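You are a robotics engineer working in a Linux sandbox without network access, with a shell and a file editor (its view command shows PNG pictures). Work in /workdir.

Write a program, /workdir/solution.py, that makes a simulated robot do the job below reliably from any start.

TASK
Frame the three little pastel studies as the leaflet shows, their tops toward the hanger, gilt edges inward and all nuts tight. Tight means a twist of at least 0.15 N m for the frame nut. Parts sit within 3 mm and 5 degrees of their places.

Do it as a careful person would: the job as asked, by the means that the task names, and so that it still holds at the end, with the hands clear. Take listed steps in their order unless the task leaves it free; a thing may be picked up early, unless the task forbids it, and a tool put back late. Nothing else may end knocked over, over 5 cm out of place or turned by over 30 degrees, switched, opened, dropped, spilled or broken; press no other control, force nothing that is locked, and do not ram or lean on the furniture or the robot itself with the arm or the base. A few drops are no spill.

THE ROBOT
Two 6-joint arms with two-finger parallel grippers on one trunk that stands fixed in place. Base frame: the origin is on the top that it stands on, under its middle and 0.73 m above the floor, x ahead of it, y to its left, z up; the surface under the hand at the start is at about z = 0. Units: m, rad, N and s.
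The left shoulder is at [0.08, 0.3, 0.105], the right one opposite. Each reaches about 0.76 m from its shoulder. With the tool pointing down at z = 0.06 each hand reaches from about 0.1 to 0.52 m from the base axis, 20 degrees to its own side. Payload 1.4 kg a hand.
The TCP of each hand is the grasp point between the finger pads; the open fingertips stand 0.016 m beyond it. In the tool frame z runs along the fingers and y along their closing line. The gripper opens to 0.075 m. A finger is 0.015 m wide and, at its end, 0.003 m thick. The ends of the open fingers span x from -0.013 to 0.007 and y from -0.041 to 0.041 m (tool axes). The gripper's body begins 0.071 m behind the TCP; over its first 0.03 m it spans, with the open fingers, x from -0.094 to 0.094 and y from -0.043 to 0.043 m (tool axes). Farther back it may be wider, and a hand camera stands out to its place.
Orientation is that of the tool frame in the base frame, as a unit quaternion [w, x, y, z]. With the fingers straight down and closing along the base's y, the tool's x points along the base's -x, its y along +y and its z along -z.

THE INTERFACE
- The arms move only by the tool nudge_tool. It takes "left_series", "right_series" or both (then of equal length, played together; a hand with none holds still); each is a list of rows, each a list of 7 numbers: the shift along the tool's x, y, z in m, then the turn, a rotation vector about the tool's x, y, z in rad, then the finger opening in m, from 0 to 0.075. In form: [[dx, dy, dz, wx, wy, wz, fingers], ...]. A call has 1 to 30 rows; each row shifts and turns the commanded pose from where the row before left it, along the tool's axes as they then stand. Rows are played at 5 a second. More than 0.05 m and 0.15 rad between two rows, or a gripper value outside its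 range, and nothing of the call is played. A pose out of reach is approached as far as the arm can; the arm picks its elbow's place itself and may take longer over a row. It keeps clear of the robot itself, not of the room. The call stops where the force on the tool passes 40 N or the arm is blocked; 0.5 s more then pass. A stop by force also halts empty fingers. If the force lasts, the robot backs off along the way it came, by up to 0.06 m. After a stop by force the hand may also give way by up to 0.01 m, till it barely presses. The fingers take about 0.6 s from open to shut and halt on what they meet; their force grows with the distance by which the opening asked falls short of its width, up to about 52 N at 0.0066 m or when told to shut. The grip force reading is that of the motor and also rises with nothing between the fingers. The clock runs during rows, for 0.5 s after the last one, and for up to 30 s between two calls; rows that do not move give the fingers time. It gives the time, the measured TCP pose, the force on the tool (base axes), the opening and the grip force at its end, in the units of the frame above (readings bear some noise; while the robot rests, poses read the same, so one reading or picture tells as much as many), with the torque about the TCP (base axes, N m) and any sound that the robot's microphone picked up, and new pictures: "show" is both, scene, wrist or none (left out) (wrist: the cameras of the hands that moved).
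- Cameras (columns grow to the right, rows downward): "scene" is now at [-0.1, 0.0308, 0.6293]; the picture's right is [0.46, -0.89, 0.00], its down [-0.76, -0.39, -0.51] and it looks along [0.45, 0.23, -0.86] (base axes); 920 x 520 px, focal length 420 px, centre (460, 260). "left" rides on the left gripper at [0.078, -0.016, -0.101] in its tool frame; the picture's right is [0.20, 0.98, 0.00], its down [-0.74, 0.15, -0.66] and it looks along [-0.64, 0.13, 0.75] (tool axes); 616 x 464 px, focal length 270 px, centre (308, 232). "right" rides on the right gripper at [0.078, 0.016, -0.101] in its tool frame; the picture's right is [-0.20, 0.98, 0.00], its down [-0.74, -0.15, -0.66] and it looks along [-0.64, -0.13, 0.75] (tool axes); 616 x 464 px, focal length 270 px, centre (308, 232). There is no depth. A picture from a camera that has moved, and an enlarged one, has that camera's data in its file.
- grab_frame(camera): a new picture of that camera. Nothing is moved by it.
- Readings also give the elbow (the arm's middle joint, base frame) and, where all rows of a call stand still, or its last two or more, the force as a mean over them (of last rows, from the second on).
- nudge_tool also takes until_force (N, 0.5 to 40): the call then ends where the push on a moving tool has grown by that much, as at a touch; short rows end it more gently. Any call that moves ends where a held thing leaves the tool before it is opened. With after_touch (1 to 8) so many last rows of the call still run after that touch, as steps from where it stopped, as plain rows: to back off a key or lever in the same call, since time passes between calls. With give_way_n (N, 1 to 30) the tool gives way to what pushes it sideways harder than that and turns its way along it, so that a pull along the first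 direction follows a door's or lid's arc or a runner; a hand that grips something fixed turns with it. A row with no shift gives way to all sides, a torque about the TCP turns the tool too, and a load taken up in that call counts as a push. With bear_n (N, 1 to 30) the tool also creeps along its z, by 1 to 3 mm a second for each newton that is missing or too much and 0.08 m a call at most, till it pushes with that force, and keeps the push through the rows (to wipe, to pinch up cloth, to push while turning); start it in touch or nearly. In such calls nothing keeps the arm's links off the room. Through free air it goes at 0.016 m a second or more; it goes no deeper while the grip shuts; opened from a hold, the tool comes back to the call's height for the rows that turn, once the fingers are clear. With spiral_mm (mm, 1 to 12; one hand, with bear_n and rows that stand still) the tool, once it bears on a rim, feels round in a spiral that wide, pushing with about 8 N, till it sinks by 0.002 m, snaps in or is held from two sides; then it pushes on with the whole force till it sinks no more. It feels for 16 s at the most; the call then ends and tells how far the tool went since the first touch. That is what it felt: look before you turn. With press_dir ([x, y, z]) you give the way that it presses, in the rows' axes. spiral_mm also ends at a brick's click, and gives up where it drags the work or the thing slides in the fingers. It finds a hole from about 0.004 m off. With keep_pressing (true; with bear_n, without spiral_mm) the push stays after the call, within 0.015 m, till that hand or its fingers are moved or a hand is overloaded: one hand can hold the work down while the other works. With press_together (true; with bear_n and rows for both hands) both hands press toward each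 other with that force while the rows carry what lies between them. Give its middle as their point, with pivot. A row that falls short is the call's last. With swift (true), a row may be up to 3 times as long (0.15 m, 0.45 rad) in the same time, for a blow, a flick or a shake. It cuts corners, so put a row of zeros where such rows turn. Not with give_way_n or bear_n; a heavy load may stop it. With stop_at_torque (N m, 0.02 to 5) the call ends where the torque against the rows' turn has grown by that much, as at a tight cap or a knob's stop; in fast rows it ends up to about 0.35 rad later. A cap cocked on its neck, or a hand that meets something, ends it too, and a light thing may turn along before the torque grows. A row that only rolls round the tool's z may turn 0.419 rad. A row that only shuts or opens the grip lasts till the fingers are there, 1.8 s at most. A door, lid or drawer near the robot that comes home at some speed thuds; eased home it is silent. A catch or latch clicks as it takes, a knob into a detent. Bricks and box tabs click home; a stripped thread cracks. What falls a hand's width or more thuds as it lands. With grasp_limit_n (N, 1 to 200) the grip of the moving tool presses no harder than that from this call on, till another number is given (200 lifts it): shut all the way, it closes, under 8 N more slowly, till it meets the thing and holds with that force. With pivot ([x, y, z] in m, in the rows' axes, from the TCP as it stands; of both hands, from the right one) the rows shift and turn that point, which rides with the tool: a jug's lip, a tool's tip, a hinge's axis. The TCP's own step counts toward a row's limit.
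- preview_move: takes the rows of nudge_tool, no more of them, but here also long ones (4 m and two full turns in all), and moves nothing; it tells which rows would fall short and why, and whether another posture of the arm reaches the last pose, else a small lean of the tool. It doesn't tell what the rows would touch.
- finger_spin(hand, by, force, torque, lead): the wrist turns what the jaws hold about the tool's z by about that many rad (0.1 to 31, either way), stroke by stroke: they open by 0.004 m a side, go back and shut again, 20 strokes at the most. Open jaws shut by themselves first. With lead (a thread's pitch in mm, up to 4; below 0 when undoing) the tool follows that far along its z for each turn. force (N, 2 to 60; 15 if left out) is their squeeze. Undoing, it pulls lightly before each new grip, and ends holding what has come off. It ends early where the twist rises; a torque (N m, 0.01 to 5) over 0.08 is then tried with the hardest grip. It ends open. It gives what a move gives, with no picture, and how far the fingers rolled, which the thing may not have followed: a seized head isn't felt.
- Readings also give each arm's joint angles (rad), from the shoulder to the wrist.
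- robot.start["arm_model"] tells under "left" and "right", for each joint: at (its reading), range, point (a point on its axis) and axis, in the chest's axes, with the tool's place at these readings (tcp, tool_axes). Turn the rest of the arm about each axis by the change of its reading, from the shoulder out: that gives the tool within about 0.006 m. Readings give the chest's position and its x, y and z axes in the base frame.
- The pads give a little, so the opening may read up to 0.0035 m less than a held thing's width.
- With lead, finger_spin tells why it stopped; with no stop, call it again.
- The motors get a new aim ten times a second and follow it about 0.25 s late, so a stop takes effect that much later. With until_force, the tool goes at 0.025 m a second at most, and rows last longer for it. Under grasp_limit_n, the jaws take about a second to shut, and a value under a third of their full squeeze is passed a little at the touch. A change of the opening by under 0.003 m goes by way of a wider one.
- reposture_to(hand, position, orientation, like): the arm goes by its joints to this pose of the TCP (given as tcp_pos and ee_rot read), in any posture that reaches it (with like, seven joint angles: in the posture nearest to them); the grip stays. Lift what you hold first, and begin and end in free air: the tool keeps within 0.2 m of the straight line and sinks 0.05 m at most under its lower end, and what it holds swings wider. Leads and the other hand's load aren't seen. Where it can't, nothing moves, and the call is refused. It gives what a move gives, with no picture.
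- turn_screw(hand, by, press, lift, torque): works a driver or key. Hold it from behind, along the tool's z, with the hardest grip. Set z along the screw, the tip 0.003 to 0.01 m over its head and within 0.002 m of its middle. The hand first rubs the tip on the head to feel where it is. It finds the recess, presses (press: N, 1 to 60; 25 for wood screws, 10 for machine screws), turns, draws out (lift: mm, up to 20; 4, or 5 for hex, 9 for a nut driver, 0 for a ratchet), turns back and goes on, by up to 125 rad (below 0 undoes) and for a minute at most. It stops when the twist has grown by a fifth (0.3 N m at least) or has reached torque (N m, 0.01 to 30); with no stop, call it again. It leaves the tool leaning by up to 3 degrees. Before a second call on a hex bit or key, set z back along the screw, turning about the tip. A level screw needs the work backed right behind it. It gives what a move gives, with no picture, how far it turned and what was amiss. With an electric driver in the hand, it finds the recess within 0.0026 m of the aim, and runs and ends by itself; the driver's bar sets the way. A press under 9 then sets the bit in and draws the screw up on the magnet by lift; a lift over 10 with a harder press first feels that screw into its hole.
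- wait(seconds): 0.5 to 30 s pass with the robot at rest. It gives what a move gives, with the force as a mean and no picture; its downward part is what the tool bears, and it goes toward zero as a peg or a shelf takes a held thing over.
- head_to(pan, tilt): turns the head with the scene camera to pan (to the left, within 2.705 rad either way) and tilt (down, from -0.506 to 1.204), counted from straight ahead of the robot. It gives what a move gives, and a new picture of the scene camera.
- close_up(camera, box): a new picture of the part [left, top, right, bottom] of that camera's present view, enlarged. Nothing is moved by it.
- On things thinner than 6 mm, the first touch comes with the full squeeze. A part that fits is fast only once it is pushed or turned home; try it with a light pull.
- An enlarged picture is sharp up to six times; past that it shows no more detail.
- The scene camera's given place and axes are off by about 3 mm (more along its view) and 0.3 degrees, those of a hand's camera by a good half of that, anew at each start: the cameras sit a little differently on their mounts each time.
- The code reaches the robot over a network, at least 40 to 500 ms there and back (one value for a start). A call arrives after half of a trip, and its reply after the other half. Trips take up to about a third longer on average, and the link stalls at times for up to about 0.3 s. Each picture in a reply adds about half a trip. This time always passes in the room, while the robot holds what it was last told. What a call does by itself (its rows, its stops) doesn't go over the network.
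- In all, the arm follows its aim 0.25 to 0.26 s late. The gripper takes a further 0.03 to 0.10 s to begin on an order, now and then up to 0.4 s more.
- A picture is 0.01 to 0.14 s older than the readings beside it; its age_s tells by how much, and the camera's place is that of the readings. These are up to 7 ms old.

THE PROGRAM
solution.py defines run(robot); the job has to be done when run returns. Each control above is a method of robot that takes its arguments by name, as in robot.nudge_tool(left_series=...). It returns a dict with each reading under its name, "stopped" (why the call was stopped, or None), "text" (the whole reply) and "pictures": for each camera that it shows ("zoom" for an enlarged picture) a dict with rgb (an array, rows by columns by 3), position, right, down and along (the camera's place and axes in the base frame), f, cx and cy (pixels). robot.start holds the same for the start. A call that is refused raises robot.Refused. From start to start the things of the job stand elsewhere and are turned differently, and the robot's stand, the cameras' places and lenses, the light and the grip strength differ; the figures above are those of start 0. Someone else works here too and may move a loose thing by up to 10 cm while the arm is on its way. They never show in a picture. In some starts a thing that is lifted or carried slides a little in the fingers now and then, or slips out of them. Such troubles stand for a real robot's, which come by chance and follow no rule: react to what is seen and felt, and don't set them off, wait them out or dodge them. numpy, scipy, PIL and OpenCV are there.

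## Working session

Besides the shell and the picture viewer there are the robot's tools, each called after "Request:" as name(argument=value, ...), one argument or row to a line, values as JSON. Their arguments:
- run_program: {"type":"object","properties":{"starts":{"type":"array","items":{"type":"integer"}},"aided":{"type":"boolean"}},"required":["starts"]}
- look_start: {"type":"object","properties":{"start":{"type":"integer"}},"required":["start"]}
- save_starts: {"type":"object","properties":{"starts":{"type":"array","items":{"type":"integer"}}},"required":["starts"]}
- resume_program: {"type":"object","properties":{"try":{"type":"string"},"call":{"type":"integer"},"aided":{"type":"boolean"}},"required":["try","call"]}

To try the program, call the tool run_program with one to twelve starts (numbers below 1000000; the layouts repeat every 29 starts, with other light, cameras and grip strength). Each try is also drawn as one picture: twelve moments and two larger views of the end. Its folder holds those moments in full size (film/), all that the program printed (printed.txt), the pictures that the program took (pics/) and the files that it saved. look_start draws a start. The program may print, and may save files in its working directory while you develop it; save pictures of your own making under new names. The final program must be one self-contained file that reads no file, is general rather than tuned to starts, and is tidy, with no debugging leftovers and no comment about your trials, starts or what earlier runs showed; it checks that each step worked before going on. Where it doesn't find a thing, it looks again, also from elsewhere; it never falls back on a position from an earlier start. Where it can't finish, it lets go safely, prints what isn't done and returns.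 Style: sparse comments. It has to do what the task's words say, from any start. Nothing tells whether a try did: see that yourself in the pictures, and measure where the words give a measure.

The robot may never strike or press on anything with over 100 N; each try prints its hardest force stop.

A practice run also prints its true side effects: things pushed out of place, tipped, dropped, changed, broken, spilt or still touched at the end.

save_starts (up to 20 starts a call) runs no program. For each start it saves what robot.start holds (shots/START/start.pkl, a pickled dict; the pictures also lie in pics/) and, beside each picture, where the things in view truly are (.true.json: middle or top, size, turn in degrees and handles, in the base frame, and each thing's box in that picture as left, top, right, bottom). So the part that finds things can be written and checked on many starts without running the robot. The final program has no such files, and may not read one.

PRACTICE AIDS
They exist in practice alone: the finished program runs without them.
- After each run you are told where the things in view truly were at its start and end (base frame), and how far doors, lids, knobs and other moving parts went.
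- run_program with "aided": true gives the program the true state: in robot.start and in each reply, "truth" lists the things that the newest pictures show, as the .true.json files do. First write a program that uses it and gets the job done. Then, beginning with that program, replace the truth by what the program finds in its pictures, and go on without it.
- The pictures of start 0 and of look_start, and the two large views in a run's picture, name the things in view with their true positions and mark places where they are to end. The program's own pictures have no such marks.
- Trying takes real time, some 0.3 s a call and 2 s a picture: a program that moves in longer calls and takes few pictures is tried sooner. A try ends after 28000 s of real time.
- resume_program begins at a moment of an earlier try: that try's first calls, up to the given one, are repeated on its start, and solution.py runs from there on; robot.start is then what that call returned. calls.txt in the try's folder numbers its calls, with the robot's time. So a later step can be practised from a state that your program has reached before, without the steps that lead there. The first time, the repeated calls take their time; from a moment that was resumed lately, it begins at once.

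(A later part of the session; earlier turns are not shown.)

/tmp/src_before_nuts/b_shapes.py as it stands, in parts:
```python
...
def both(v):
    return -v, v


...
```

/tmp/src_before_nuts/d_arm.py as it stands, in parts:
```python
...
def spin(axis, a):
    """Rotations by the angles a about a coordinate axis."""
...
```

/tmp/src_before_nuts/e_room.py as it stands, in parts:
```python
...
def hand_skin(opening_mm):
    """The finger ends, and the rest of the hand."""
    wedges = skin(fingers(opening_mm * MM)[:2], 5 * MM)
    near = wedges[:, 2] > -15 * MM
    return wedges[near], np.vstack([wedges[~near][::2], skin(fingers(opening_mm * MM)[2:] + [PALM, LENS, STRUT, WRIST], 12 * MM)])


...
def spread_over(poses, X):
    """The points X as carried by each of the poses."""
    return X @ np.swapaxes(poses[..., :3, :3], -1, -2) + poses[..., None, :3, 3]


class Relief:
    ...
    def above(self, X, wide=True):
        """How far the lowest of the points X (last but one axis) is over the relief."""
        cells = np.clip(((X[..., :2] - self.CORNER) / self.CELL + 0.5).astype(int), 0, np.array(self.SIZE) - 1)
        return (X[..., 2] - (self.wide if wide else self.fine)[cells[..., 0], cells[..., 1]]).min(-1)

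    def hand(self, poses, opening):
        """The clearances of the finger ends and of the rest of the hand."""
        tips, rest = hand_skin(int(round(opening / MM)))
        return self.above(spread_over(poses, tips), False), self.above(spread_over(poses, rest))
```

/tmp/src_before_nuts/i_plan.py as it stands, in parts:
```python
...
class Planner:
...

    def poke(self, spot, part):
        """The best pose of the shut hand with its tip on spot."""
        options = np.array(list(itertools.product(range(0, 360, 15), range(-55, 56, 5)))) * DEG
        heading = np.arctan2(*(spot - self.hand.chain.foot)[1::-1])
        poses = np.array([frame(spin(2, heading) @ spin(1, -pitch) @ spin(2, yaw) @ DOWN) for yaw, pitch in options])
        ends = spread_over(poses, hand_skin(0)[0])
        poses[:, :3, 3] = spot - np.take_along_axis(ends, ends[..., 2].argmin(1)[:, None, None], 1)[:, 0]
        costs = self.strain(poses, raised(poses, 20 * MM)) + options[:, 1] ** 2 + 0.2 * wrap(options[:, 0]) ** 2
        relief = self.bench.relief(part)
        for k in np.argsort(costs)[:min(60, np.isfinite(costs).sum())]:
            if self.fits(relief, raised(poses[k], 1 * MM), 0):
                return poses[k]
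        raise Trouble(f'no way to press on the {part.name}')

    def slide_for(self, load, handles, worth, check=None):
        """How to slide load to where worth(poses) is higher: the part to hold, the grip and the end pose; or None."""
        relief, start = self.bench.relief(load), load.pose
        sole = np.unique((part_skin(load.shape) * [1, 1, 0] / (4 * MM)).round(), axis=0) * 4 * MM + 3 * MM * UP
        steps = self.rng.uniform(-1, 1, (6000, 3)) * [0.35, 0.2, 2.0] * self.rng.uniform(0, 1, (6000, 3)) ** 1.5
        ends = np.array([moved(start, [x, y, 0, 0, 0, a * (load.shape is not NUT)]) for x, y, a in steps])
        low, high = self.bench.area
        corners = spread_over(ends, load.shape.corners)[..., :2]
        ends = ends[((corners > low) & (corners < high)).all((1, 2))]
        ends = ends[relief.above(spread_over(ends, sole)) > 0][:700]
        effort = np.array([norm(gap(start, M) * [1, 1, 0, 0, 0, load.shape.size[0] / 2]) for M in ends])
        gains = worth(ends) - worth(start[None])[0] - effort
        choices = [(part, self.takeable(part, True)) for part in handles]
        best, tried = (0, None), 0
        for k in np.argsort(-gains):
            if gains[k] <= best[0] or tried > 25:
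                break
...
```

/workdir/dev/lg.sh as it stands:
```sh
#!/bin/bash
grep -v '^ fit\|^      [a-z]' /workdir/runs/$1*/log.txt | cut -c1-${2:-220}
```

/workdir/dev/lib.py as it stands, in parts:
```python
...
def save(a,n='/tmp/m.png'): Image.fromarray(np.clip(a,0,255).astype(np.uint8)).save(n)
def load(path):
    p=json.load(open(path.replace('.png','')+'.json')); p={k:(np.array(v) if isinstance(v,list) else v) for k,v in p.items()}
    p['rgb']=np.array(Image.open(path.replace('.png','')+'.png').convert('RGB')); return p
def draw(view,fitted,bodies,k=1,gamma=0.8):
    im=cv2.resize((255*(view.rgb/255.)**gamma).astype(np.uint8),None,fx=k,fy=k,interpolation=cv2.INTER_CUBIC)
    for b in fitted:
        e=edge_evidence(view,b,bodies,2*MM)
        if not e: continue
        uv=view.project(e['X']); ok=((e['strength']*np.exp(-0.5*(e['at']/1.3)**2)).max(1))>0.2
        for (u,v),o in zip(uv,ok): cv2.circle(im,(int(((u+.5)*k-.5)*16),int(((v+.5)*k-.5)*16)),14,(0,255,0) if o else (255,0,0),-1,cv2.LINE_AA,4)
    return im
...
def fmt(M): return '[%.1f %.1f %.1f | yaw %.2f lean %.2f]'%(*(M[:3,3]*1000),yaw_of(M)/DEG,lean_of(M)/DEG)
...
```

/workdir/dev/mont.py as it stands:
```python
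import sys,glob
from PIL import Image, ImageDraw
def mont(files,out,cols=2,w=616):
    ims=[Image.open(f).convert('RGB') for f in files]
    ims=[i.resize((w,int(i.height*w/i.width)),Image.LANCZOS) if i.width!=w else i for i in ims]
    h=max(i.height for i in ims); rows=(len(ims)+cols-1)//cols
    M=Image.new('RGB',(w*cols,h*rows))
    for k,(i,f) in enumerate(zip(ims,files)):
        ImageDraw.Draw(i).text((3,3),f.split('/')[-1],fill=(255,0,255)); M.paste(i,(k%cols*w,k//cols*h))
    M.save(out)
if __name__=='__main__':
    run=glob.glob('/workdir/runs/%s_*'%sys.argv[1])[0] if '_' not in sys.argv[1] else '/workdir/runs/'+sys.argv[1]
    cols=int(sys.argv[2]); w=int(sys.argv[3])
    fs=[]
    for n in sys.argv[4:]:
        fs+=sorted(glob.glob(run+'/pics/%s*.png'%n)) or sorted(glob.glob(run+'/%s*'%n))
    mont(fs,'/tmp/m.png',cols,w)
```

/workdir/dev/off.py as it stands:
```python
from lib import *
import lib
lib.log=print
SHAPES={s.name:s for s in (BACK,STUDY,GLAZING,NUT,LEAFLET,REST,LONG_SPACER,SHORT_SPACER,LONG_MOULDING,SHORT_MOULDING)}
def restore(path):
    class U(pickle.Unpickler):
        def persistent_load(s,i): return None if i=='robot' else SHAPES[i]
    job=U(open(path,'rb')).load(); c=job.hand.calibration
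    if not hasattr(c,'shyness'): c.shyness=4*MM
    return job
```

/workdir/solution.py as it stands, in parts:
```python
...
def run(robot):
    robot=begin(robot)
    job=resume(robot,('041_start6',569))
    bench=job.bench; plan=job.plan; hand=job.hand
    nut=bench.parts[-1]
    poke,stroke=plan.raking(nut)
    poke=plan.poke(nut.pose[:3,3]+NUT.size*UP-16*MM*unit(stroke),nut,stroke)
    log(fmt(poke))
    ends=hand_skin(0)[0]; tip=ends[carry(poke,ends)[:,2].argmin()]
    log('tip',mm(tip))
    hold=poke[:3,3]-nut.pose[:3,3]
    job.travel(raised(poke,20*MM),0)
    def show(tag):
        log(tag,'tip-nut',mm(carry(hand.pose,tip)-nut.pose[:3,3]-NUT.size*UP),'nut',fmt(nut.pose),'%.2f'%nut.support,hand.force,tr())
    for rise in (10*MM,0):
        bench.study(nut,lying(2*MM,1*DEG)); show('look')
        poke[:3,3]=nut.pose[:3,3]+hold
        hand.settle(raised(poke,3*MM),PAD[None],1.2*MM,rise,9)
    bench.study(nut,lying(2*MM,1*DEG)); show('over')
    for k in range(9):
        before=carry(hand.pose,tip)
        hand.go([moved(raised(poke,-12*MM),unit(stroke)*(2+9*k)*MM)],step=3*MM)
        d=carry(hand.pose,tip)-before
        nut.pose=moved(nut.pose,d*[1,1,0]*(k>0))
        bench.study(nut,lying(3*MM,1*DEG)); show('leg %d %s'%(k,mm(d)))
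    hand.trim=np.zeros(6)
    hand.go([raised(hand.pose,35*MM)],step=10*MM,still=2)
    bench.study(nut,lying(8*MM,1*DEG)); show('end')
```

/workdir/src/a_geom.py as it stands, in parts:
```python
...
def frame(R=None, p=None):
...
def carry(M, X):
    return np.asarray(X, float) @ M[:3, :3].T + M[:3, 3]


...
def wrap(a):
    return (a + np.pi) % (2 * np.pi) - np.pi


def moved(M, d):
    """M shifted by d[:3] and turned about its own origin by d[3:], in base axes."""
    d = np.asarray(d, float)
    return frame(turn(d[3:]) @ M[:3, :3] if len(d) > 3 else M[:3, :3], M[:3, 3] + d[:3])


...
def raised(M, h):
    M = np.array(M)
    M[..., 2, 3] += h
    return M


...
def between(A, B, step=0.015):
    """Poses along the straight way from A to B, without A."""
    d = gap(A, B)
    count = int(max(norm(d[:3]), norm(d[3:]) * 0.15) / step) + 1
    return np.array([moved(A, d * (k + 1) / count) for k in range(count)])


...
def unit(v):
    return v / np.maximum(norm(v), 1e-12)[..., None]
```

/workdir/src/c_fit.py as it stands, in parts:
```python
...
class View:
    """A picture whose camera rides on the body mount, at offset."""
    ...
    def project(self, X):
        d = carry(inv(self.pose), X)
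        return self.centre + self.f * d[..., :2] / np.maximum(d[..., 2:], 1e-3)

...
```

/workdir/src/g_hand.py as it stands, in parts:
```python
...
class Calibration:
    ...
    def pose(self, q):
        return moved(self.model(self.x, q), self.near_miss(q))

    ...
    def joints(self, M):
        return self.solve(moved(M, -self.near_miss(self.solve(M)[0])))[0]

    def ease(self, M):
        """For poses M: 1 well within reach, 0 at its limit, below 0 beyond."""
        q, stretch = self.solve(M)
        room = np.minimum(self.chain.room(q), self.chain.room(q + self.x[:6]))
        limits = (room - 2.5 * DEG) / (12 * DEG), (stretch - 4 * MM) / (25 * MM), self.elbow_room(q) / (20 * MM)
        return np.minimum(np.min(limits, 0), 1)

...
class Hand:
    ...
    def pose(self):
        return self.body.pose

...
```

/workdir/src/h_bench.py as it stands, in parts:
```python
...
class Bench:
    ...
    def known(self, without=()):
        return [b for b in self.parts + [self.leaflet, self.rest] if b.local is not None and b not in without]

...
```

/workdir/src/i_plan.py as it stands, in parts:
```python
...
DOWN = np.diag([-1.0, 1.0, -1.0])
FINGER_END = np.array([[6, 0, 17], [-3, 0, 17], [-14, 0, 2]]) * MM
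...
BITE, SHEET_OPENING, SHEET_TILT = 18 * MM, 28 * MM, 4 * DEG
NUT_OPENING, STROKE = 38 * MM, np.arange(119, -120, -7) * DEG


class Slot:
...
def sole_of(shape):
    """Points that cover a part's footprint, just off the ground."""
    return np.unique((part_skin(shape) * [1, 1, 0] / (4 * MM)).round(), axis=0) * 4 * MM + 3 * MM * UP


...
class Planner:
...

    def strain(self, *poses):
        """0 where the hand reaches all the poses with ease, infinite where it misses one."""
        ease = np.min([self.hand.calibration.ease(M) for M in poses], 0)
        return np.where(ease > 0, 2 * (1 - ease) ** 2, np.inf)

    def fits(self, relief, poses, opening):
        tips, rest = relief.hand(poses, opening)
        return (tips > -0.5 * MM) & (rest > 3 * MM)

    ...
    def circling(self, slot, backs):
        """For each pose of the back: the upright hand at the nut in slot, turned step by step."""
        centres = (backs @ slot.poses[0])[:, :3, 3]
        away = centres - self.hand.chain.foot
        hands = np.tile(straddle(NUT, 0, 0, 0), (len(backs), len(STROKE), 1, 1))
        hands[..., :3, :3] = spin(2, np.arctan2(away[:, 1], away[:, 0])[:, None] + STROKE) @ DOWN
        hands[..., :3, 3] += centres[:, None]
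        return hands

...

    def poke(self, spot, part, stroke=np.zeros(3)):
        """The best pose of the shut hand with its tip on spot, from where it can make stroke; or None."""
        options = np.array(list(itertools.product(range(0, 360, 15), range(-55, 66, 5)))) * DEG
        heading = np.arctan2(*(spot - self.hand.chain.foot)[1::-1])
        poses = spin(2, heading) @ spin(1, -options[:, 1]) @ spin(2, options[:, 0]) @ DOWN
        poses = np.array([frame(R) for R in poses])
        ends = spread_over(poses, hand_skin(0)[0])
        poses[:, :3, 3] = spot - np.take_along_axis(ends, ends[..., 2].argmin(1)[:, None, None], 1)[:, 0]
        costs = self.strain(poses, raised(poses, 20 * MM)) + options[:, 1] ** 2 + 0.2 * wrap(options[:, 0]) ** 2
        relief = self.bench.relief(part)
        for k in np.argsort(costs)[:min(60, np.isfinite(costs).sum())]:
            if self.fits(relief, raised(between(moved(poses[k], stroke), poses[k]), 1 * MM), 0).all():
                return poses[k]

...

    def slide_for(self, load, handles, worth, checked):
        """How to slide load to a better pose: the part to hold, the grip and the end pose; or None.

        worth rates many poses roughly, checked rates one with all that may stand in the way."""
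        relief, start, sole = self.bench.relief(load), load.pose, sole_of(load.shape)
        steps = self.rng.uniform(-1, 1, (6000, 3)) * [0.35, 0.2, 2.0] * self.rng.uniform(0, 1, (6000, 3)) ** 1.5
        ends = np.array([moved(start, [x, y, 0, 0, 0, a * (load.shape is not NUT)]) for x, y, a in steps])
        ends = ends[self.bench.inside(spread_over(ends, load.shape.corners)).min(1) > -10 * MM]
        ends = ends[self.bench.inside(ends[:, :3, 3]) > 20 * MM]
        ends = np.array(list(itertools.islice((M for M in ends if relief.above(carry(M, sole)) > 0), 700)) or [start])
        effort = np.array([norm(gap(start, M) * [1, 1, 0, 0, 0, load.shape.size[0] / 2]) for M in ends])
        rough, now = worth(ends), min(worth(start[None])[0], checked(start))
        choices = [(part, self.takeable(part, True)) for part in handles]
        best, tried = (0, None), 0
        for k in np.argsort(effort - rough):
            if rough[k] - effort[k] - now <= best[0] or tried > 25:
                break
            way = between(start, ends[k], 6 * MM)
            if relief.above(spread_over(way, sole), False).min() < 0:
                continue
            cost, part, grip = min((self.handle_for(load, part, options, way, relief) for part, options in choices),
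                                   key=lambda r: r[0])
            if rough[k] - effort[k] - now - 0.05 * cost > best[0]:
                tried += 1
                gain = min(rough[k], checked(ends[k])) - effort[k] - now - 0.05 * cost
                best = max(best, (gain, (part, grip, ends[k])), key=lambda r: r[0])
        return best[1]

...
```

Request:
resume_program(
  try="041_start6",
  call=569,
  aided=true,
)

```text
start 6: the program ran to its end; ended at 765 s after 48 calls; force stops 0; side effects: none; picture: runs/043_start6/film.png
truly, at the start (base frame, m): frame back middle [0.519, 0.138, 0.039], turned 178.0 degrees; little hill study middle [0.412, 0.295, 0.017], turned 178.0 degrees; little birch study middle [0.568, 0.289, 0.017], turned 178.0 degrees; little pear study middle [0.49, 0.292, 0.017], turned 178.0 degrees; long spacer middle [0.755, 0.298, 0.018], turned 178.0 degrees; short spacer middle [0.224, 0.08, 0.018], turned -92.0 degrees; long moulding middle [0.339, 0.141, 0.016], turned -92.0 degrees; short moulding middle [0.231, 0.25, 0.016], turned -92.0 degrees; long spacer middle [0.753, 0.25, 0.018], turned 178.0 degrees; short spacer middle [0.169, 0.082, 0.018], turned -92.0 degrees; long moulding middle [0.283, 0.143, 0.016], turned -92.0 degrees; short moulding middle [0.176, 0.252, 0.016], turned -92.0 degrees; glazing sheet middle [0.765, 0.025, 0.036], turned -92.0 degrees; frame nut middle [0.766, 0.2, 0.016], turned 178.0 degrees; frame nut middle [0.706, 0.202, 0.016], turned 178.0 degrees; frame nut middle [0.345, 0.316, 0.016], turned 178.0 degrees
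truly, at the end (base frame, m): frame back middle [0.391, 0.168, 0.039], turned -123.0 degrees; little hill study middle [0.422, 0.236, 0.026], turned -123.0 degrees; little birch study middle [0.381, 0.173, 0.026], turned -123.0 degrees; little pear study middle [0.341, 0.113, 0.026], turned -123.0 degrees; long spacer middle [0.438, 0.137, 0.03], turned -123.0 degrees; short spacer middle [0.451, 0.279, 0.03], turned -33.0 degrees; long moulding middle [0.439, 0.137, 0.049], turned 57.0 degrees; short moulding middle [0.315, 0.069, 0.049], turned -33.0 degrees; long spacer middle [0.325, 0.212, 0.03], turned -123.0 degrees; short spacer middle [0.313, 0.069, 0.03], turned -33.0 degrees; long moulding middle [0.325, 0.211, 0.049], turned -123.0 degrees; short moulding middle [0.45, 0.28, 0.049], turned 147.0 degrees; glazing sheet middle [0.382, 0.175, 0.041], turned -123.0 degrees; frame nut middle [0.745, 0.213, 0.016], turned 158.0 degrees; frame nut middle [0.634, 0.208, 0.016], turned 166.0 degrees; frame nut middle [0.345, 0.316, 0.016], turned 178.0 degrees
```

```bash
cd /workdir; dev/lg.sh 043 250 | tail -30
```

```text
resumed ('041_start6', 569)
[771.4 204.3 37.3 | yaw -37.68 lean 120.00]
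tip [6.0, 3.0, 17.0]
look tip-nut [9.2, -1.9, 16.0] nut [767.3 204.8 9.0 | yaw 0.00 lean 0.00] 1.00 [ 3.2 -0.7  0.6] [([0.766, 0.2, 0.016], 178.0, 0)]
look tip-nut [19.1, 0.2, 4.0] nut [767.2 204.8 9.0 | yaw 0.00 lean 0.00] 0.97 [14.  -1.1  0.8] [([0.766, 0.2, 0.016], 178.0, 0)]
over tip-nut [16.7, -2.1, 1.0] nut [766.8 204.9 9.0 | yaw 0.00 lean 0.00] 0.88 [ 1.  -0.6 -1.4] [([0.766, 0.2, 0.016], 178.0, 0)]
leg 0 [0.4, 0.3, -5.6] tip-nut [14.0, -2.0, -2.6] nut [766.7 205.0 9.0 | yaw 0.00 lean 0.00] 0.85 [ 5.3 -0.4 -0.1] [([0.766, 0.2, 0.016], 178.0, 0)]
leg 1 [-3.4, -0.5, -0.2] tip-nut [11.2, -4.6, -2.2] nut [764.8 205.0 9.0 | yaw 0.00 lean 0.00] 0.88 [10.6 -2.3  0.2] [([0.764, 0.2, 0.016], 176.0, 0)]
leg 2 [-8.1, 3.2, 1.1] tip-nut [9.3, -4.0, -1.5] nut [760.1 206.9 9.0 | yaw 0.00 lean 0.00] 0.86 [ 5.8 -1.   0.1] [([0.759, 0.202, 0.016], 174.0, 0)]
leg 3 [-9.8, 1.9, -0.4] tip-nut [8.2, -5.6, -1.2] nut [752.8 210.6 9.0 | yaw 0.00 lean 0.00] 0.87 [ 4.3 -0.9 -0.6] [([0.752, 0.205, 0.016], 170.0, 0)]
leg 4 [-9.3, 1.3, -2.2] tip-nut [4.1, -8.0, -3.2] nut [744.5 213.2 9.0 | yaw 0.00 lean 0.00] 0.72 [ 5.1 -1.5  0.5] [([0.748, 0.209, 0.016], 167.0, 0)]
leg 5 [-6.2, 1.7, -0.2] tip-nut [4.4, -8.1, -3.9] nut [738.2 214.5 9.0 | yaw 0.00 lean 0.00] 0.96 [ 4.9 -0.9  0.1] [([0.746, 0.211, 0.016], 162.0, 0)]
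leg 6 [-11.9, 2.0, -5.1] tip-nut [3.8, -9.6, -10.0] nut [729.1 217.3 9.0 | yaw -0.00 lean 0.00] 0.75 [ 7.4 -1.  -0.2] [([0.745, 0.213, 0.016], 158.0, 0)]
leg 7 [-12.7, 2.4, -0.7] tip-nut [3.4, -8.9, -9.1] nut [716.6 220.0 9.0 | yaw 0.00 lean 0.00] 0.06 [ 3.7 -0.9 -0.2] [([0.745, 0.213, 0.016], 158.0, 0)]
leg 8 [-7.6, 0.9, -1.0] tip-nut [4.3, -9.5, -11.5] nut [709.1 221.0 9.0 | yaw 0.00 lean 0.00] 0.02 [11.9 -1.6 -2.7] [([0.745, 0.213, 0.016], 158.0, 0)]
end tip-nut [1.3, -12.1, 15.4] nut [711.2 223.4 9.0 | yaw 0.00 lean 0.00] 0.02 [ 0.4  1.  -1.9] [([0.745, 0.213, 0.016], 158.0, 0)]
```

```bash
cd /workdir; cat > /tmp/t_r3.py <<'E'
import sys; sys.path.insert(0,'/workdir/dev')
from off import *
job=restore('/workdir/runs/041_start6/ck_569.pkl'); b=job.bench; plan=job.plan; nut=b.parts[-1]
cal=b.hand.calibration; foot=b.hand.chain.foot
print(b.hand.chain.upper,b.hand.chain.fore,b.hand.chain.wrist,b.hand.chain.hand)
head=np.arctan2(*(nut.pose[:3,3]-foot)[1::-1]); out=np.array([np.cos(head),np.sin(head),0])
for h in (2,10):
 for roll in (-30,-20,-10,0,5,10,15,20,25,30,45,60,90):
  best=None
  for yaw in (-20,-10,0,10,20):
   for pitch in range(30,76):
    R=spin(2,head+yaw*DEG)@spin(1,-pitch*DEG)@spin(2,roll*DEG)@DOWN
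    tips,rest=hand_skin(28 if h==2 else 0)
    low=(tips@R.T)[:,2].min()
    if (rest@R.T)[:,2].min()-low+h*MM<5*MM: continue
    r=np.arange(0.6,0.8,0.001)
    P=np.tile(frame(R),(len(r),1,1)); P[:,:3,3]=foot+r[:,None]*out-R@[1.5*MM,0,17*MM]; P[:,2,3]=MAT+h*MM-low
    ok=cal.ease(P)>0.15
    if ok.any(): best=max(best or (0,),(r[ok].max(),pitch,yaw,np.arcsin(R[2,1])/DEG))
  print(h,roll,np.round(best,3))
E
cd dev; python3 /tmp/t_r3.py
```

```text
0.2640791926676542 0.252206700941906 0.07400230228141938 [0.0439 0.     0.1663]
2 -30 [  0.728  52.    -10.     23.204]
2 -20 [  0.72   51.    -10.     15.414]
2 -10 [ 0.714 50.     0.     7.644]
2 0 [ 0.71 49.    0.    0.  ]
2 5 [ 0.714 50.     0.    -3.828]
2 10 [ 0.718 51.     0.    -7.756]
2 15 [  0.723  52.      0.    -11.768]
2 20 [  0.727  53.     10.    -15.852]
2 25 [  0.737  55.     10.    -20.254]
2 30 [  0.746  57.     10.    -24.793]
2 45 [  0.775  64.     10.    -39.46 ]
2 60 [  0.789  67.     10.    -52.862]
2 90 [  0.799  66.     10.    -66.   ]
10 -30 [  0.731  53.    -10.     23.536]
10 -20 [  0.723  52.    -10.     15.635]
10 -10 [ 0.721 52.     0.     7.865]
10 0 [ 0.72 52.    0.    0.  ]
10 5 [ 0.72  52.     0.    -3.938]
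10 10 [ 0.725 53.     0.    -7.972]
10 15 [  0.729  54.     10.    -12.087]
10 20 [  0.734  55.     10.    -16.27 ]
10 25 [  0.74  56.    10.   -20.51]
10 30 [  0.749  58.     10.    -25.089]
10 45 [  0.775  64.     10.    -39.46 ]
10 60 [  0.8    72.     10.    -55.451]
10 90 [  0.799  66.     10.    -66.   ]
```

```bash
cd /workdir; cat > /tmp/t_r4.py <<'E'
import sys; sys.path.insert(0,'/workdir/dev')
from off import *
job=restore('/workdir/runs/041_start6/ck_569.pkl'); b=job.bench; plan=job.plan; nut=b.parts[-1]
cal=b.hand.calibration; foot=b.hand.chain.foot
head=np.arctan2(*(nut.pose[:3,3]-foot)[1::-1]); out=np.array([np.cos(head),np.sin(head),0])
for roll in (-90,90):
  for pitch in range(30,66,5):
   row=[]
   for yaw in (-30,-20,-10,0,10,20,30):
    R=spin(2,head+yaw*DEG)@spin(1,-pitch*DEG)@spin(2,roll*DEG)@DOWN
    tips,rest=hand_skin(0)
    low=(tips@R.T)[:,2].min()
    r=np.arange(0.6,0.8,0.001)
    P=np.tile(frame(R),(len(r),1,1)); P[:,:3,3]=foot+r[:,None]*out-R@[1.5*MM,0,17*MM]; P[:,2,3]=MAT+1*MM-low
    ok=cal.ease(P)>0.2
    row.append(r[ok].max() if ok.any() else 0)
   print(roll,pitch,np.round(row,3),'clear %.0f'%(((rest@R.T)[:,2].min()-low)*1000))
import glob
for f in sorted(glob.glob('/workdir/runs/*/ck_*.pkl')):
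    try: j=restore(f); c=j.hand.calibration; k=f.split('/')[-2]
    except Exception as e: continue
    d=globals().setdefault('D',{}); d[k]=(c.x[:6]/DEG).round(1),(c.x[6:9]*1000).round(0)
for k,v in D.items(): print(k,*v)
E
cd dev; python3 /tmp/t_r4.py
```

```text
-90 30 [0.    0.677 0.674 0.666 0.654 0.637 0.617] clear 22
-90 35 [0.    0.698 0.696 0.688 0.675 0.657 0.636] clear 20
-90 40 [0.    0.718 0.717 0.709 0.696 0.677 0.653] clear 18
-90 45 [0.    0.737 0.736 0.729 0.715 0.695 0.67 ] clear 15
-90 50 [0.748 0.755 0.754 0.747 0.733 0.713 0.687] clear 12
-90 55 [0.763 0.771 0.77  0.763 0.749 0.728 0.701] clear 9
-90 60 [0.777 0.784 0.784 0.777 0.763 0.742 0.715] clear 5
-90 65 [0.788 0.796 0.796 0.789 0.774 0.753 0.726] clear -3
90 30 [0.621 0.64  0.655 0.667 0.674 0.676 0.   ] clear 23
90 35 [0.639 0.66  0.677 0.689 0.696 0.697 0.   ] clear 21
90 40 [0.657 0.68  0.698 0.71  0.717 0.717 0.   ] clear 18
90 45 [0.674 0.698 0.717 0.73  0.736 0.736 0.   ] clear 16
90 50 [0.691 0.716 0.735 0.748 0.754 0.754 0.   ] clear 13
90 55 [0.706 0.731 0.751 0.764 0.77  0.77  0.761] clear 10
90 60 [0.719 0.745 0.765 0.778 0.784 0.783 0.775] clear 5
90 65 [0.731 0.757 0.777 0.79  0.796 0.795 0.786] clear -3
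009_start5 [ 1.  -0.2 -0.3  0.5  2.5  2.2] [ 5. -1. -3.]
009_start6 [-0.6 -0.3  1.1  7.8 -0.9  1. ] [37.  4. -7.]
012_start0 [ 0.6  0.   0.2 -0.3  1.8 -2.7] [ 3. -6. -0.]
012_start6 [-1.   0.7 -1.2  8.9 -0.9  0.7] [ 30.   4. -13.]
013_start0 [ 1.  -0.1  0.2 -0.2  1.8 -2.3] [ 4. -4. -1.]
013_start14 [ 0.4  0.1  0.   3.   0.5 -1.2] [17. -3. -4.]
013_start6 [-0.8  0.9 -1.9  9.5 -0.9  0.8] [ 30.   5. -15.]
016_start6 [-0.9  0.8 -2.3 10.  -0.9  0.7] [ 30.   4. -18.]
017_start6 [-0.9  0.7 -1.9  9.6 -0.9  0.7] [ 30.   4. -16.]
020_start6 [-0.9  0.8 -2.   9.6 -0.9  0.7] [ 30.   4. -16.]
021_start6 [-1.1  0.5 -1.7  9.8 -1.   0.5] [ 31.   3. -16.]
025_start6 [-0.8  0.3 -1.   9.3 -1.   0.9] [ 33.   5. -15.]
029_start6 [-0.8  0.3 -0.4  8.6 -1.   0.8] [32.  5. -9.]
030_start6 [-0.8  0.2 -0.2  8.5 -1.   0.8] [32.  5. -6.]
031_start6 [-0.8  0.2 -0.1  8.4 -1.   0.8] [32.  5. -6.]
032_start6 [-0.8  0.2 -0.1  8.4 -1.   0.8] [33.  5. -6.]
033_start6 [-0.9  0.2 -0.1  8.5 -1.   0.8] [33.  5. -9.]
036_start6 [-0.8  0.1  0.   8.4 -1.   0.8] [33.  5. -9.]
037_start6 [-0.8  0.1 -0.1  8.5 -1.   0.9] [33.  5. -9.]
038_start6 [-0.8  0.1 -0.   8.5 -1.   0.8] [34.  5. -9.]
039_start6 [-0.8  0.1 -0.   8.5 -1.   0.9] [34.  5. -9.]
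041_start6 [-0.8  0.1  0.   8.4 -1.   0.8] [33.  5. -9.]
```

```bash
cd /workdir; python3 - <<'E'
import re
s=open('src/i_plan.py').read()
a=s.index("    def poke(self"); b=s.index("    def slide_for(")
s=s[:a]+'''    def poke(self, spot, part):
        """The best pose of the shut hand with its tip on spot, or None."""
        options = np.array(list(itertools.product(range(0, 360, 15), range(-55, 66, 5)))) * DEG
        poses = spin(2, self.bearing(spot)) @ spin(1, -options[:, 1]) @ spin(2, options[:, 0]) @ DOWN
        poses = np.array([frame(R) for R in poses])
        ends = spread_over(poses, hand_skin(0)[0])
        poses[:, :3, 3] = spot - np.take_along_axis(ends, ends[..., 2].argmin(1)[:, None, None], 1)[:, 0]
        costs = self.strain(poses, raised(poses, 20 * MM)) + options[:, 1] ** 2 + 0.2 * wrap(options[:, 0]) ** 2
        relief = self.bench.relief(part)
        for k in np.argsort(costs)[:min(60, np.isfinite(costs).sum())]:
            if self.fits(relief, raised(poses[k], 1 * MM), 0):
                return poses[k]

    def raking(self, nut):
        """How to draw a far nut nearer with the flat of a finger: the hand's pose behind it and the stroke; or None."""
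        relief, centre, ways = self.bench.relief(nut), nut.pose[:3, 3], []
        for angle, pitch, side in itertools.product(range(-50, 51, 10), range(34, 61, 2), both(1)):
            heading = spin(2, self.bearing(centre) + angle * DEG)
            R = heading @ spin(1, -pitch * DEG) @ spin(2, side * np.pi / 2) @ DOWN
            tip = centre + heading @ [HOOK, 0, NUT.size[2] - 2 * MM]
            pose = frame(R, tip - R @ [-1 * MM, side * 3 * MM, FINGER_END[0, 2]])
            cost = self.strain(pose, raised(pose, 15 * MM)) + (pitch / 25) ** 2 + (angle / 40) ** 2
            ways.append((cost, pose, -RAKE * heading[:, 0]))
        for cost, pose, stroke in sorted(ways, key=lambda way: way[0]):
            soles = spread_over(between(nut.pose, moved(nut.pose, stroke), 6 * MM), sole_of(NUT))
            hands = raised(between(moved(pose, stroke), pose), -5 * MM)
            if np.isfinite(cost) and relief.above(soles).min() > 0 and self.fits(relief, hands, 0).all():
                return pose, stroke

'''+s[b:]
s=s.replace('''    def strain(self, *poses):''','''    def bearing(self, X):
        """The direction in which the arm's foot sees the points X."""
        away = X - self.hand.chain.foot
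        return np.arctan2(away[..., 1], away[..., 0])

    def strain(self, *poses):''')
s=s.replace('''        away = centres - self.hand.chain.foot
''','').replace("spin(2, np.arctan2(away[:, 1], away[:, 0])[:, None] + STROKE)","spin(2, self.bearing(centres)[:, None] + STROKE)")
s=s.replace("NUT_OPENING, STROKE = 38 * MM, np.arange(119, -120, -7) * DEG\n","NUT_OPENING, STROKE = 38 * MM, np.arange(119, -120, -7) * DEG\nHOOK, RAKE = 22 * MM, 40 * MM\n")
open('src/i_plan.py','w').write(s)
E
cat > /tmp/t_r2.py <<'E'
import sys; sys.path.insert(0,'/workdir/dev')
from off import *
job=restore('/workdir/runs/041_start6/ck_569.pkl'); b=job.bench; plan=job.plan; nut=b.parts[-1]
ends=hand_skin(0)[0]
for dx in (0,10,20,30,-30):
    M=nut.pose; nut.pose=moved(M,[dx*MM,0,0])
    p,stroke=plan.raking(nut)
    q=b.hand.calibration.joints(p)
    print(dx,fmt(p),stroke,(q/DEG).round(0),'ease %.2f'%b.hand.calibration.ease(p),ends[carry(p,ends)[:,2].argmin()]*1000)
    nut.pose=M
E
cd dev; python3 /tmp/t_r2.py
cd ..; python3 - <<'E'
s=open('solution.py').read()
s=s.replace("""    poke=plan.poke(nut.pose[:3,3]+NUT.size*UP-16*MM*unit(stroke),nut,stroke)
""","").replace("raised(poke,3*MM)","raised(poke,5*MM)").replace("tip=ends[carry(poke,ends)[:,2].argmin()]","tip=ends[carry(poke,ends)[:,2].argmin()].copy(); tip[0]=-1*MM")
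open('solution.py','w').write(s)
E
```

```text
0 [777.5 202.2 34.2 | yaw 72.32 lean 130.00] [-0.0381  0.0122 -0.    ] [ 12.  62.  49.  11.  86. -95.] ease 0.81 [ 6. -3. 17.]
10 [787.1 202.3 33.8 | yaw 72.42 lean 128.00] [-0.0381  0.0121 -0.    ] [ 12.  64.  47.   9.  86. -95.] ease 0.70 [ 6. -3. 17.]
20 [796.2 202.6 33.0 | yaw 72.52 lean 124.00] [-0.0382  0.012  -0.    ] [ 11.  64.  49.   2.  85. -95.] ease 0.82 [ 6. -3. 17.]
30 [805.8 202.7 32.6 | yaw 72.62 lean 122.00] [-0.0382  0.0119 -0.    ] [ 11.  67.  46.   1.  85. -95.] ease 0.66 [ 6. -3. 17.]
-30 [749.3 201.5 35.6 | yaw 71.98 lean 138.00] [-0.038   0.0124 -0.    ] [ 13.  59.  48.  22.  87. -96.] ease 0.78 [ 6. -3. 17.]
```

Request:
resume_program(
  try="041_start6",
  call=569,
  aided=true,
)

```text
start 6: the program ran to its end; ended at 768 s after 46 calls; force stops 0; side effects: none; picture: runs/044_start6/film.png
truly, at the start (base frame, m): frame back middle [0.519, 0.138, 0.039], turned 178.0 degrees; little hill study middle [0.412, 0.295, 0.017], turned 178.0 degrees; little birch study middle [0.568, 0.289, 0.017], turned 178.0 degrees; little pear study middle [0.49, 0.292, 0.017], turned 178.0 degrees; long spacer middle [0.755, 0.298, 0.018], turned 178.0 degrees; short spacer middle [0.224, 0.08, 0.018], turned -92.0 degrees; long moulding middle [0.339, 0.141, 0.016], turned -92.0 degrees; short moulding middle [0.231, 0.25, 0.016], turned -92.0 degrees; long spacer middle [0.753, 0.25, 0.018], turned 178.0 degrees; short spacer middle [0.169, 0.082, 0.018], turned -92.0 degrees; long moulding middle [0.283, 0.143, 0.016], turned -92.0 degrees; short moulding middle [0.176, 0.252, 0.016], turned -92.0 degrees; glazing sheet middle [0.765, 0.025, 0.036], turned -92.0 degrees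; frame nut middle [0.766, 0.2, 0.016], turned 178.0 degrees; frame nut middle [0.706, 0.202, 0.016], turned 178.0 degrees; frame nut middle [0.345, 0.316, 0.016], turned 178.0 degrees
truly, at the end (base frame, m): frame back middle [0.391, 0.168, 0.039], turned -123.0 degrees; little hill study middle [0.422, 0.236, 0.026], turned -123.0 degrees; little birch study middle [0.381, 0.173, 0.026], turned -123.0 degrees; little pear study middle [0.341, 0.113, 0.026], turned -123.0 degrees; long spacer middle [0.438, 0.137, 0.03], turned -123.0 degrees; short spacer middle [0.451, 0.279, 0.03], turned -33.0 degrees; long moulding middle [0.439, 0.137, 0.049], turned 57.0 degrees; short moulding middle [0.315, 0.069, 0.049], turned -33.0 degrees; long spacer middle [0.325, 0.212, 0.03], turned -123.0 degrees; short spacer middle [0.313, 0.069, 0.03], turned -33.0 degrees; long moulding middle [0.325, 0.211, 0.049], turned -123.0 degrees; short moulding middle [0.45, 0.28, 0.049], turned 147.0 degrees; glazing sheet middle [0.382, 0.175, 0.041], turned -123.0 degrees; frame nut middle [0.698, 0.22, 0.016], turned -179.0 degrees; frame nut middle [0.634, 0.208, 0.016], turned 166.0 degrees; frame nut middle [0.345, 0.316, 0.016], turned 178.0 degrees
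```

```bash
cd /workdir; dev/lg.sh 044 250 | tail -30
```

```text
resumed ('041_start6', 569)
[777.5 202.2 34.2 | yaw 72.32 lean 130.00]
tip [-1.0, -3.0, 17.0]
look tip-nut [19.2, -6.1, 9.4] nut [766.8 204.6 9.0 | yaw 0.00 lean 0.00] 0.35 [ 6.1 -1.4  0.4] [([0.766, 0.2, 0.016], 178.0, 0)]
look tip-nut [15.1, -5.8, 4.0] nut [766.9 204.6 9.0 | yaw 0.00 lean 0.00] 1.00 [-15.4   4.1  -1.3] [([0.766, 0.2, 0.016], 178.0, 0)]
over tip-nut [21.7, -6.7, 3.8] nut [766.9 204.6 9.0 | yaw 0.00 lean 0.00] 1.00 [-3.5  1.4 -1.3] [([0.766, 0.2, 0.016], 178.0, 0)]
leg 0 [1.7, 0.4, -12.0] tip-nut [24.0, -4.6, -6.5] nut [767.0 205.0 9.0 | yaw 0.00 lean 0.00] 0.81 [ 1.1 -0.2 -0.2] [([0.767, 0.2, 0.018], 180.0, 25)]
leg 1 [-7.1, 1.2, -1.2] tip-nut [23.9, -4.5, -7.3] nut [760.0 206.5 9.0 | yaw 0.00 lean 0.00] 0.81 [-1.2 -0.3 -0.5] [([0.762, 0.2, 0.018], 180.0, 26)]
leg 2 [-7.6, 1.3, 0.3] tip-nut [23.7, -4.7, -6.9] nut [752.6 207.9 9.0 | yaw 0.00 lean 0.00] 0.80 [ 4.9 -2.7  1.5] [([0.755, 0.202, 0.018], 180.0, 26)]
leg 3 [-9.7, -0.0, -0.9] tip-nut [22.2, -9.6, -12.6] nut [743.8 207.5 9.0 | yaw 0.00 lean 0.00] 0.70 [1.5 1.2 2.7] [([0.746, 0.203, 0.018], -180.0, 26)]
leg 4 [-8.6, 8.6, 0.9] tip-nut [21.2, -6.1, -10.9] nut [736.4 215.0 9.0 | yaw 0.00 lean 0.00] 0.75 [12.2 -2.9 -0.6] [([0.738, 0.208, 0.018], -179.0, 26)]
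leg 5 [-7.2, 1.8, -0.2] tip-nut [20.7, -6.6, -11.8] nut [729.9 216.9 9.0 | yaw 0.00 lean 0.00] 0.77 [13.3 -2.9 -2.4] [([0.731, 0.21, 0.018], 179.0, 27)]
leg 6 [-9.1, 3.5, -0.7] tip-nut [20.7, -6.6, -12.1] nut [722.0 220.1 9.0 | yaw 0.00 lean 0.00] 0.75 [ 4.6 -1.1  0.8] [([0.722, 0.213, 0.018], 180.0, 26)]
leg 7 [-10.0, 3.1, 0.3] tip-nut [21.2, -7.1, -12.6] nut [711.6 222.2 9.0 | yaw 0.00 lean 0.00] 0.76 [ 3.5 -0.6  0.5] [([0.712, 0.216, 0.018], -180.0, 25)]
leg 8 [-9.3, 4.0, -0.2] tip-nut [20.9, -6.2, -12.9] nut [702.6 225.3 9.0 | yaw 0.00 lean 0.00] 0.73 [ 4.2 -1.3 -0.9] [([0.702, 0.219, 0.018], -178.0, 24)]
end tip-nut [24.8, -3.7, 20.8] nut [699.7 225.3 9.0 | yaw 0.00 lean 0.00] 1.00 [ 8.8 -0.9 -1.5] [([0.698, 0.22, 0.016], -179.0, 0)]
```

```bash
cd /workdir; head -24 runs/044_start6/log.txt | cut -c1-200; ls runs/044_start6/*.jpg | xargs -n1 basename | head -12 | tr '\n' ' '; python3 dev/mont.py 044 3 560 $(ls runs/044_start6/*.jpg | xargs -n1 basename | sed -n '1,4p;9,10p' | tr '\n' ' ')
```

```text
resumed ('041_start6', 569)
[777.5 202.2 34.2 | yaw 72.32 lean 130.00]
tip [-1.0, -3.0, 17.0]
 fit#573 look reach 29 nnut:0.35/29
      hand moved [-0.1 -0.5 -0.8 | -0.02 0.05 -0.05] sd [1.2 2.5 1.8 | 0.67 0.49 0.67] [775.9 202.4 45.0 | yaw 70.93 lean 130.98]
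 fit#573 look reach 5 nnut:0.99/39 nnut:0.35/29 rres:0.56/85
      hand moved [1.0 -2.2 -1.6 | -0.31 -0.48 -0.15] sd [3.3 6.4 4.4 | 2.85 2.24 3.10] [776.9 200.1 43.3 | yaw 70.47 lean 130.43]
      nut moved [-0.0 0.0 0.0 | 0.00 0.00 -0.00] sd [1.5 1.7 0.0 | 0.00 0.00 1.00] [766.8 204.6 9.0 | yaw 0.00 lean 0.00]
look tip-nut [19.2, -6.1, 9.4] nut [766.8 204.6 9.0 | yaw 0.00 lean 0.00] 0.35 [ 6.1 -1.4  0.4] [([0.766, 0.2, 0.016], 178.0, 0)]
 fit#581 look reach 29 nnut:0.96/22
      hand moved [-6.3 -0.6 -2.6 | 0.14 1.29 -0.05] sd [0.8 1.5 1.1 | 0.68 0.49 0.63] [771.6 200.9 38.0 | yaw 71.78 lean 131.05]
 fit#581 look reach 5 nnut:1.00/39 nnut:1.00/22 rres:0.55/85
      hand moved [-1.7 2.7 2.4 | 0.53 0.02 0.12] sd [1.8 2.3 1.5 | 2.70 1.97 2.96] [769.9 203.6 40.4 | yaw 73.00 lean 131.23]
      nut moved [0.1 0.1 -0.0 | -0.00 0.00 0.00] sd [1.4 1.5 0.0 | 0.00 0.00 1.00] [766.9 204.6 9.0 | yaw 0.00 lean 0.00]
look tip-nut [15.1, -5.8, 4.0] nut [766.9 204.6 9.0 | yaw 0.00 lean 0.00] 1.00 [-15.4   4.1  -1.3] [([0.766, 0.2, 0.016], 178.0, 0)]
 fit#585 look reach 30 nnut:1.00/24
      hand moved [-3.0 -0.7 -1.3 | 0.02 0.62 -0.06] sd [0.7 1.4 1.1 | 0.67 0.48 0.62] [775.3 202.1 39.1 | yaw 72.60 lean 130.32]
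 fit#585 look reach 5 nnut:1.00/35 nnut:1.00/24 rres:0.56/85
      hand moved [-0.5 0.7 0.6 | -0.02 -0.45 0.08] sd [1.6 2.3 1.4 | 2.49 1.88 2.94] [774.8 202.8 39.7 | yaw 72.93 lean 129.88]
      nut moved [0.0 -0.0 -0.0 | 0.00 0.00 -0.00] sd [1.3 1.4 0.0 | 0.00 0.00 1.00] [766.9 204.6 9.0 | yaw 0.00 lean 0.00]
over tip-nut [21.7, -6.7, 3.8] nut [766.9 204.6 9.0 | yaw 0.00 lean 0.00] 1.00 [-3.5  1.4 -1.3] [([0.766, 0.2, 0.016], 178.0, 0)]
 fit#588 look reach 30 nnut:0.70/9
      hand moved [-3.0 -2.2 -3.4 | 0.07 0.70 -0.23] sd [1.4 2.4 1.7 | 0.69 0.54 0.65] [776.8 200.6 24.5 | yaw 72.09 lean 129.65]
 fit#588 look reach 8 nnut:1.00/31 nnut:0.81/9 rres:0.58/86
f573_0.jpg f573_1.jpg f581_0.jpg f581_1.jpg f585_0.jpg f585_1.jpg f588_0.jpg f588_1.jpg f591_0.jpg f591_1.jpg f594_0.jpg f594_1.jpg xargs: basename: terminated by signal 13
```

View /tmp/m.png

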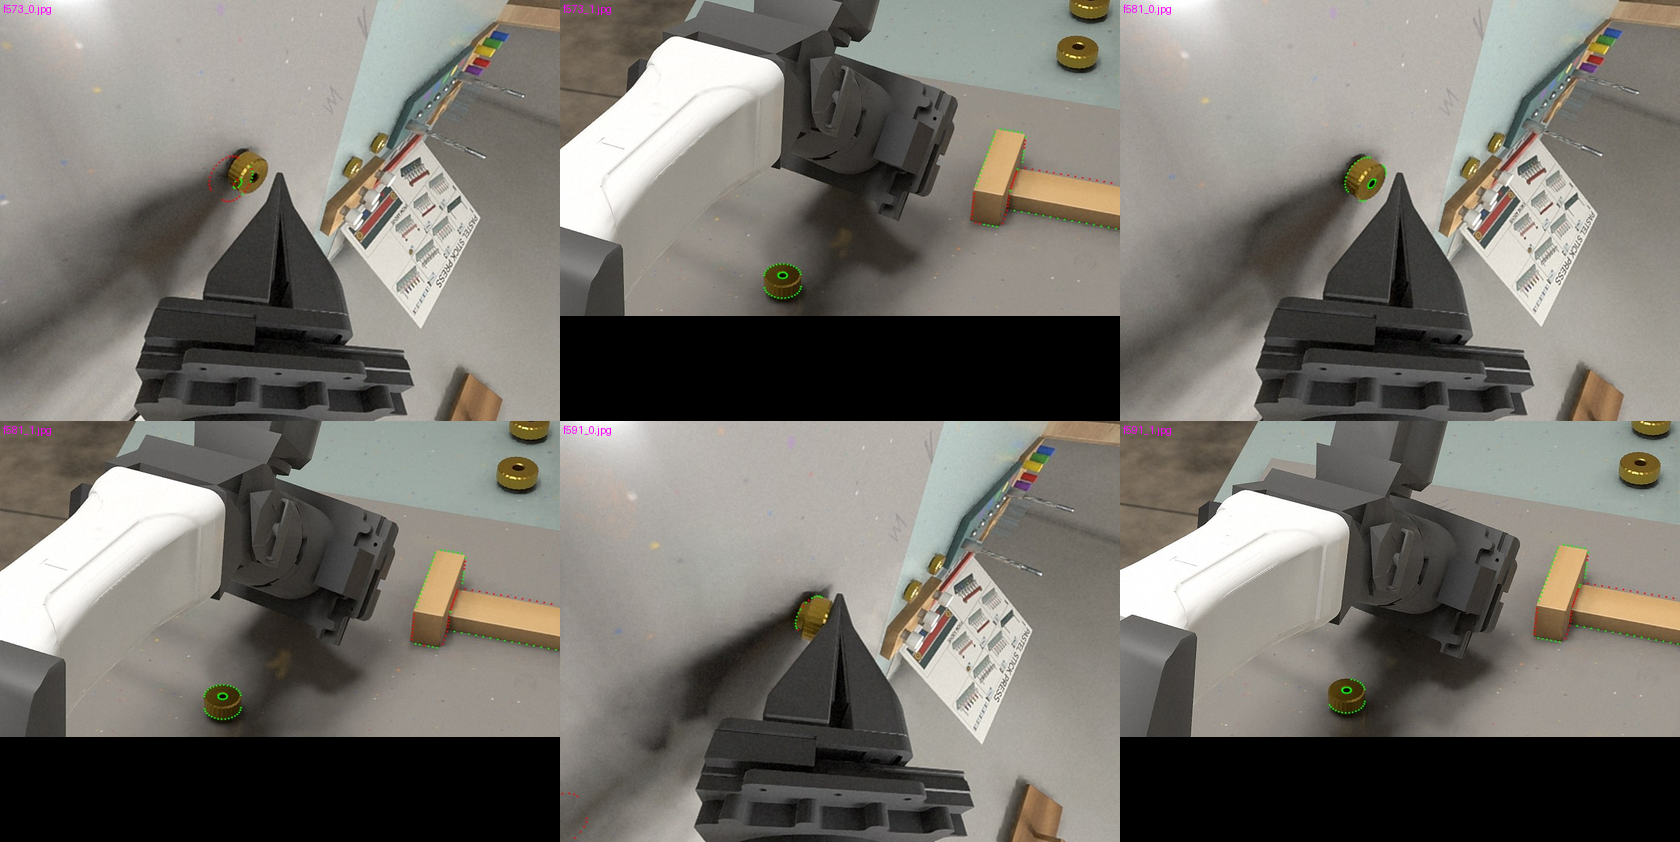

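```bash
cd /workdir; cat > /tmp/t_rest.py <<'E'
import sys; sys.path.insert(0,'/workdir/dev')
from off import *
job=restore('/workdir/runs/041_start6/ck_569.pkl'); b=job.bench
import glob
fs=sorted(glob.glob('/workdir/runs/044_start6/pics/*zoom*.png'))
v=View(load(fs[0]),b.head)
im=draw(v,[b.rest],b.known(),3)
uv=v.project(carry(b.rest.pose,REST.corners))*3
x0,y0=np.maximum(uv.min(0)-40,0).astype(int); x1,y1=(uv.max(0)+40).astype(int)
a=im[y0:y1,x0:x1]
fs=sorted(glob.glob('/workdir/runs/036_start6/pics/*left*.png'))
save(a); print(a.shape)
E
cd dev; python3 /tmp/t_rest.py
```

```text
(742, 414, 3)
```

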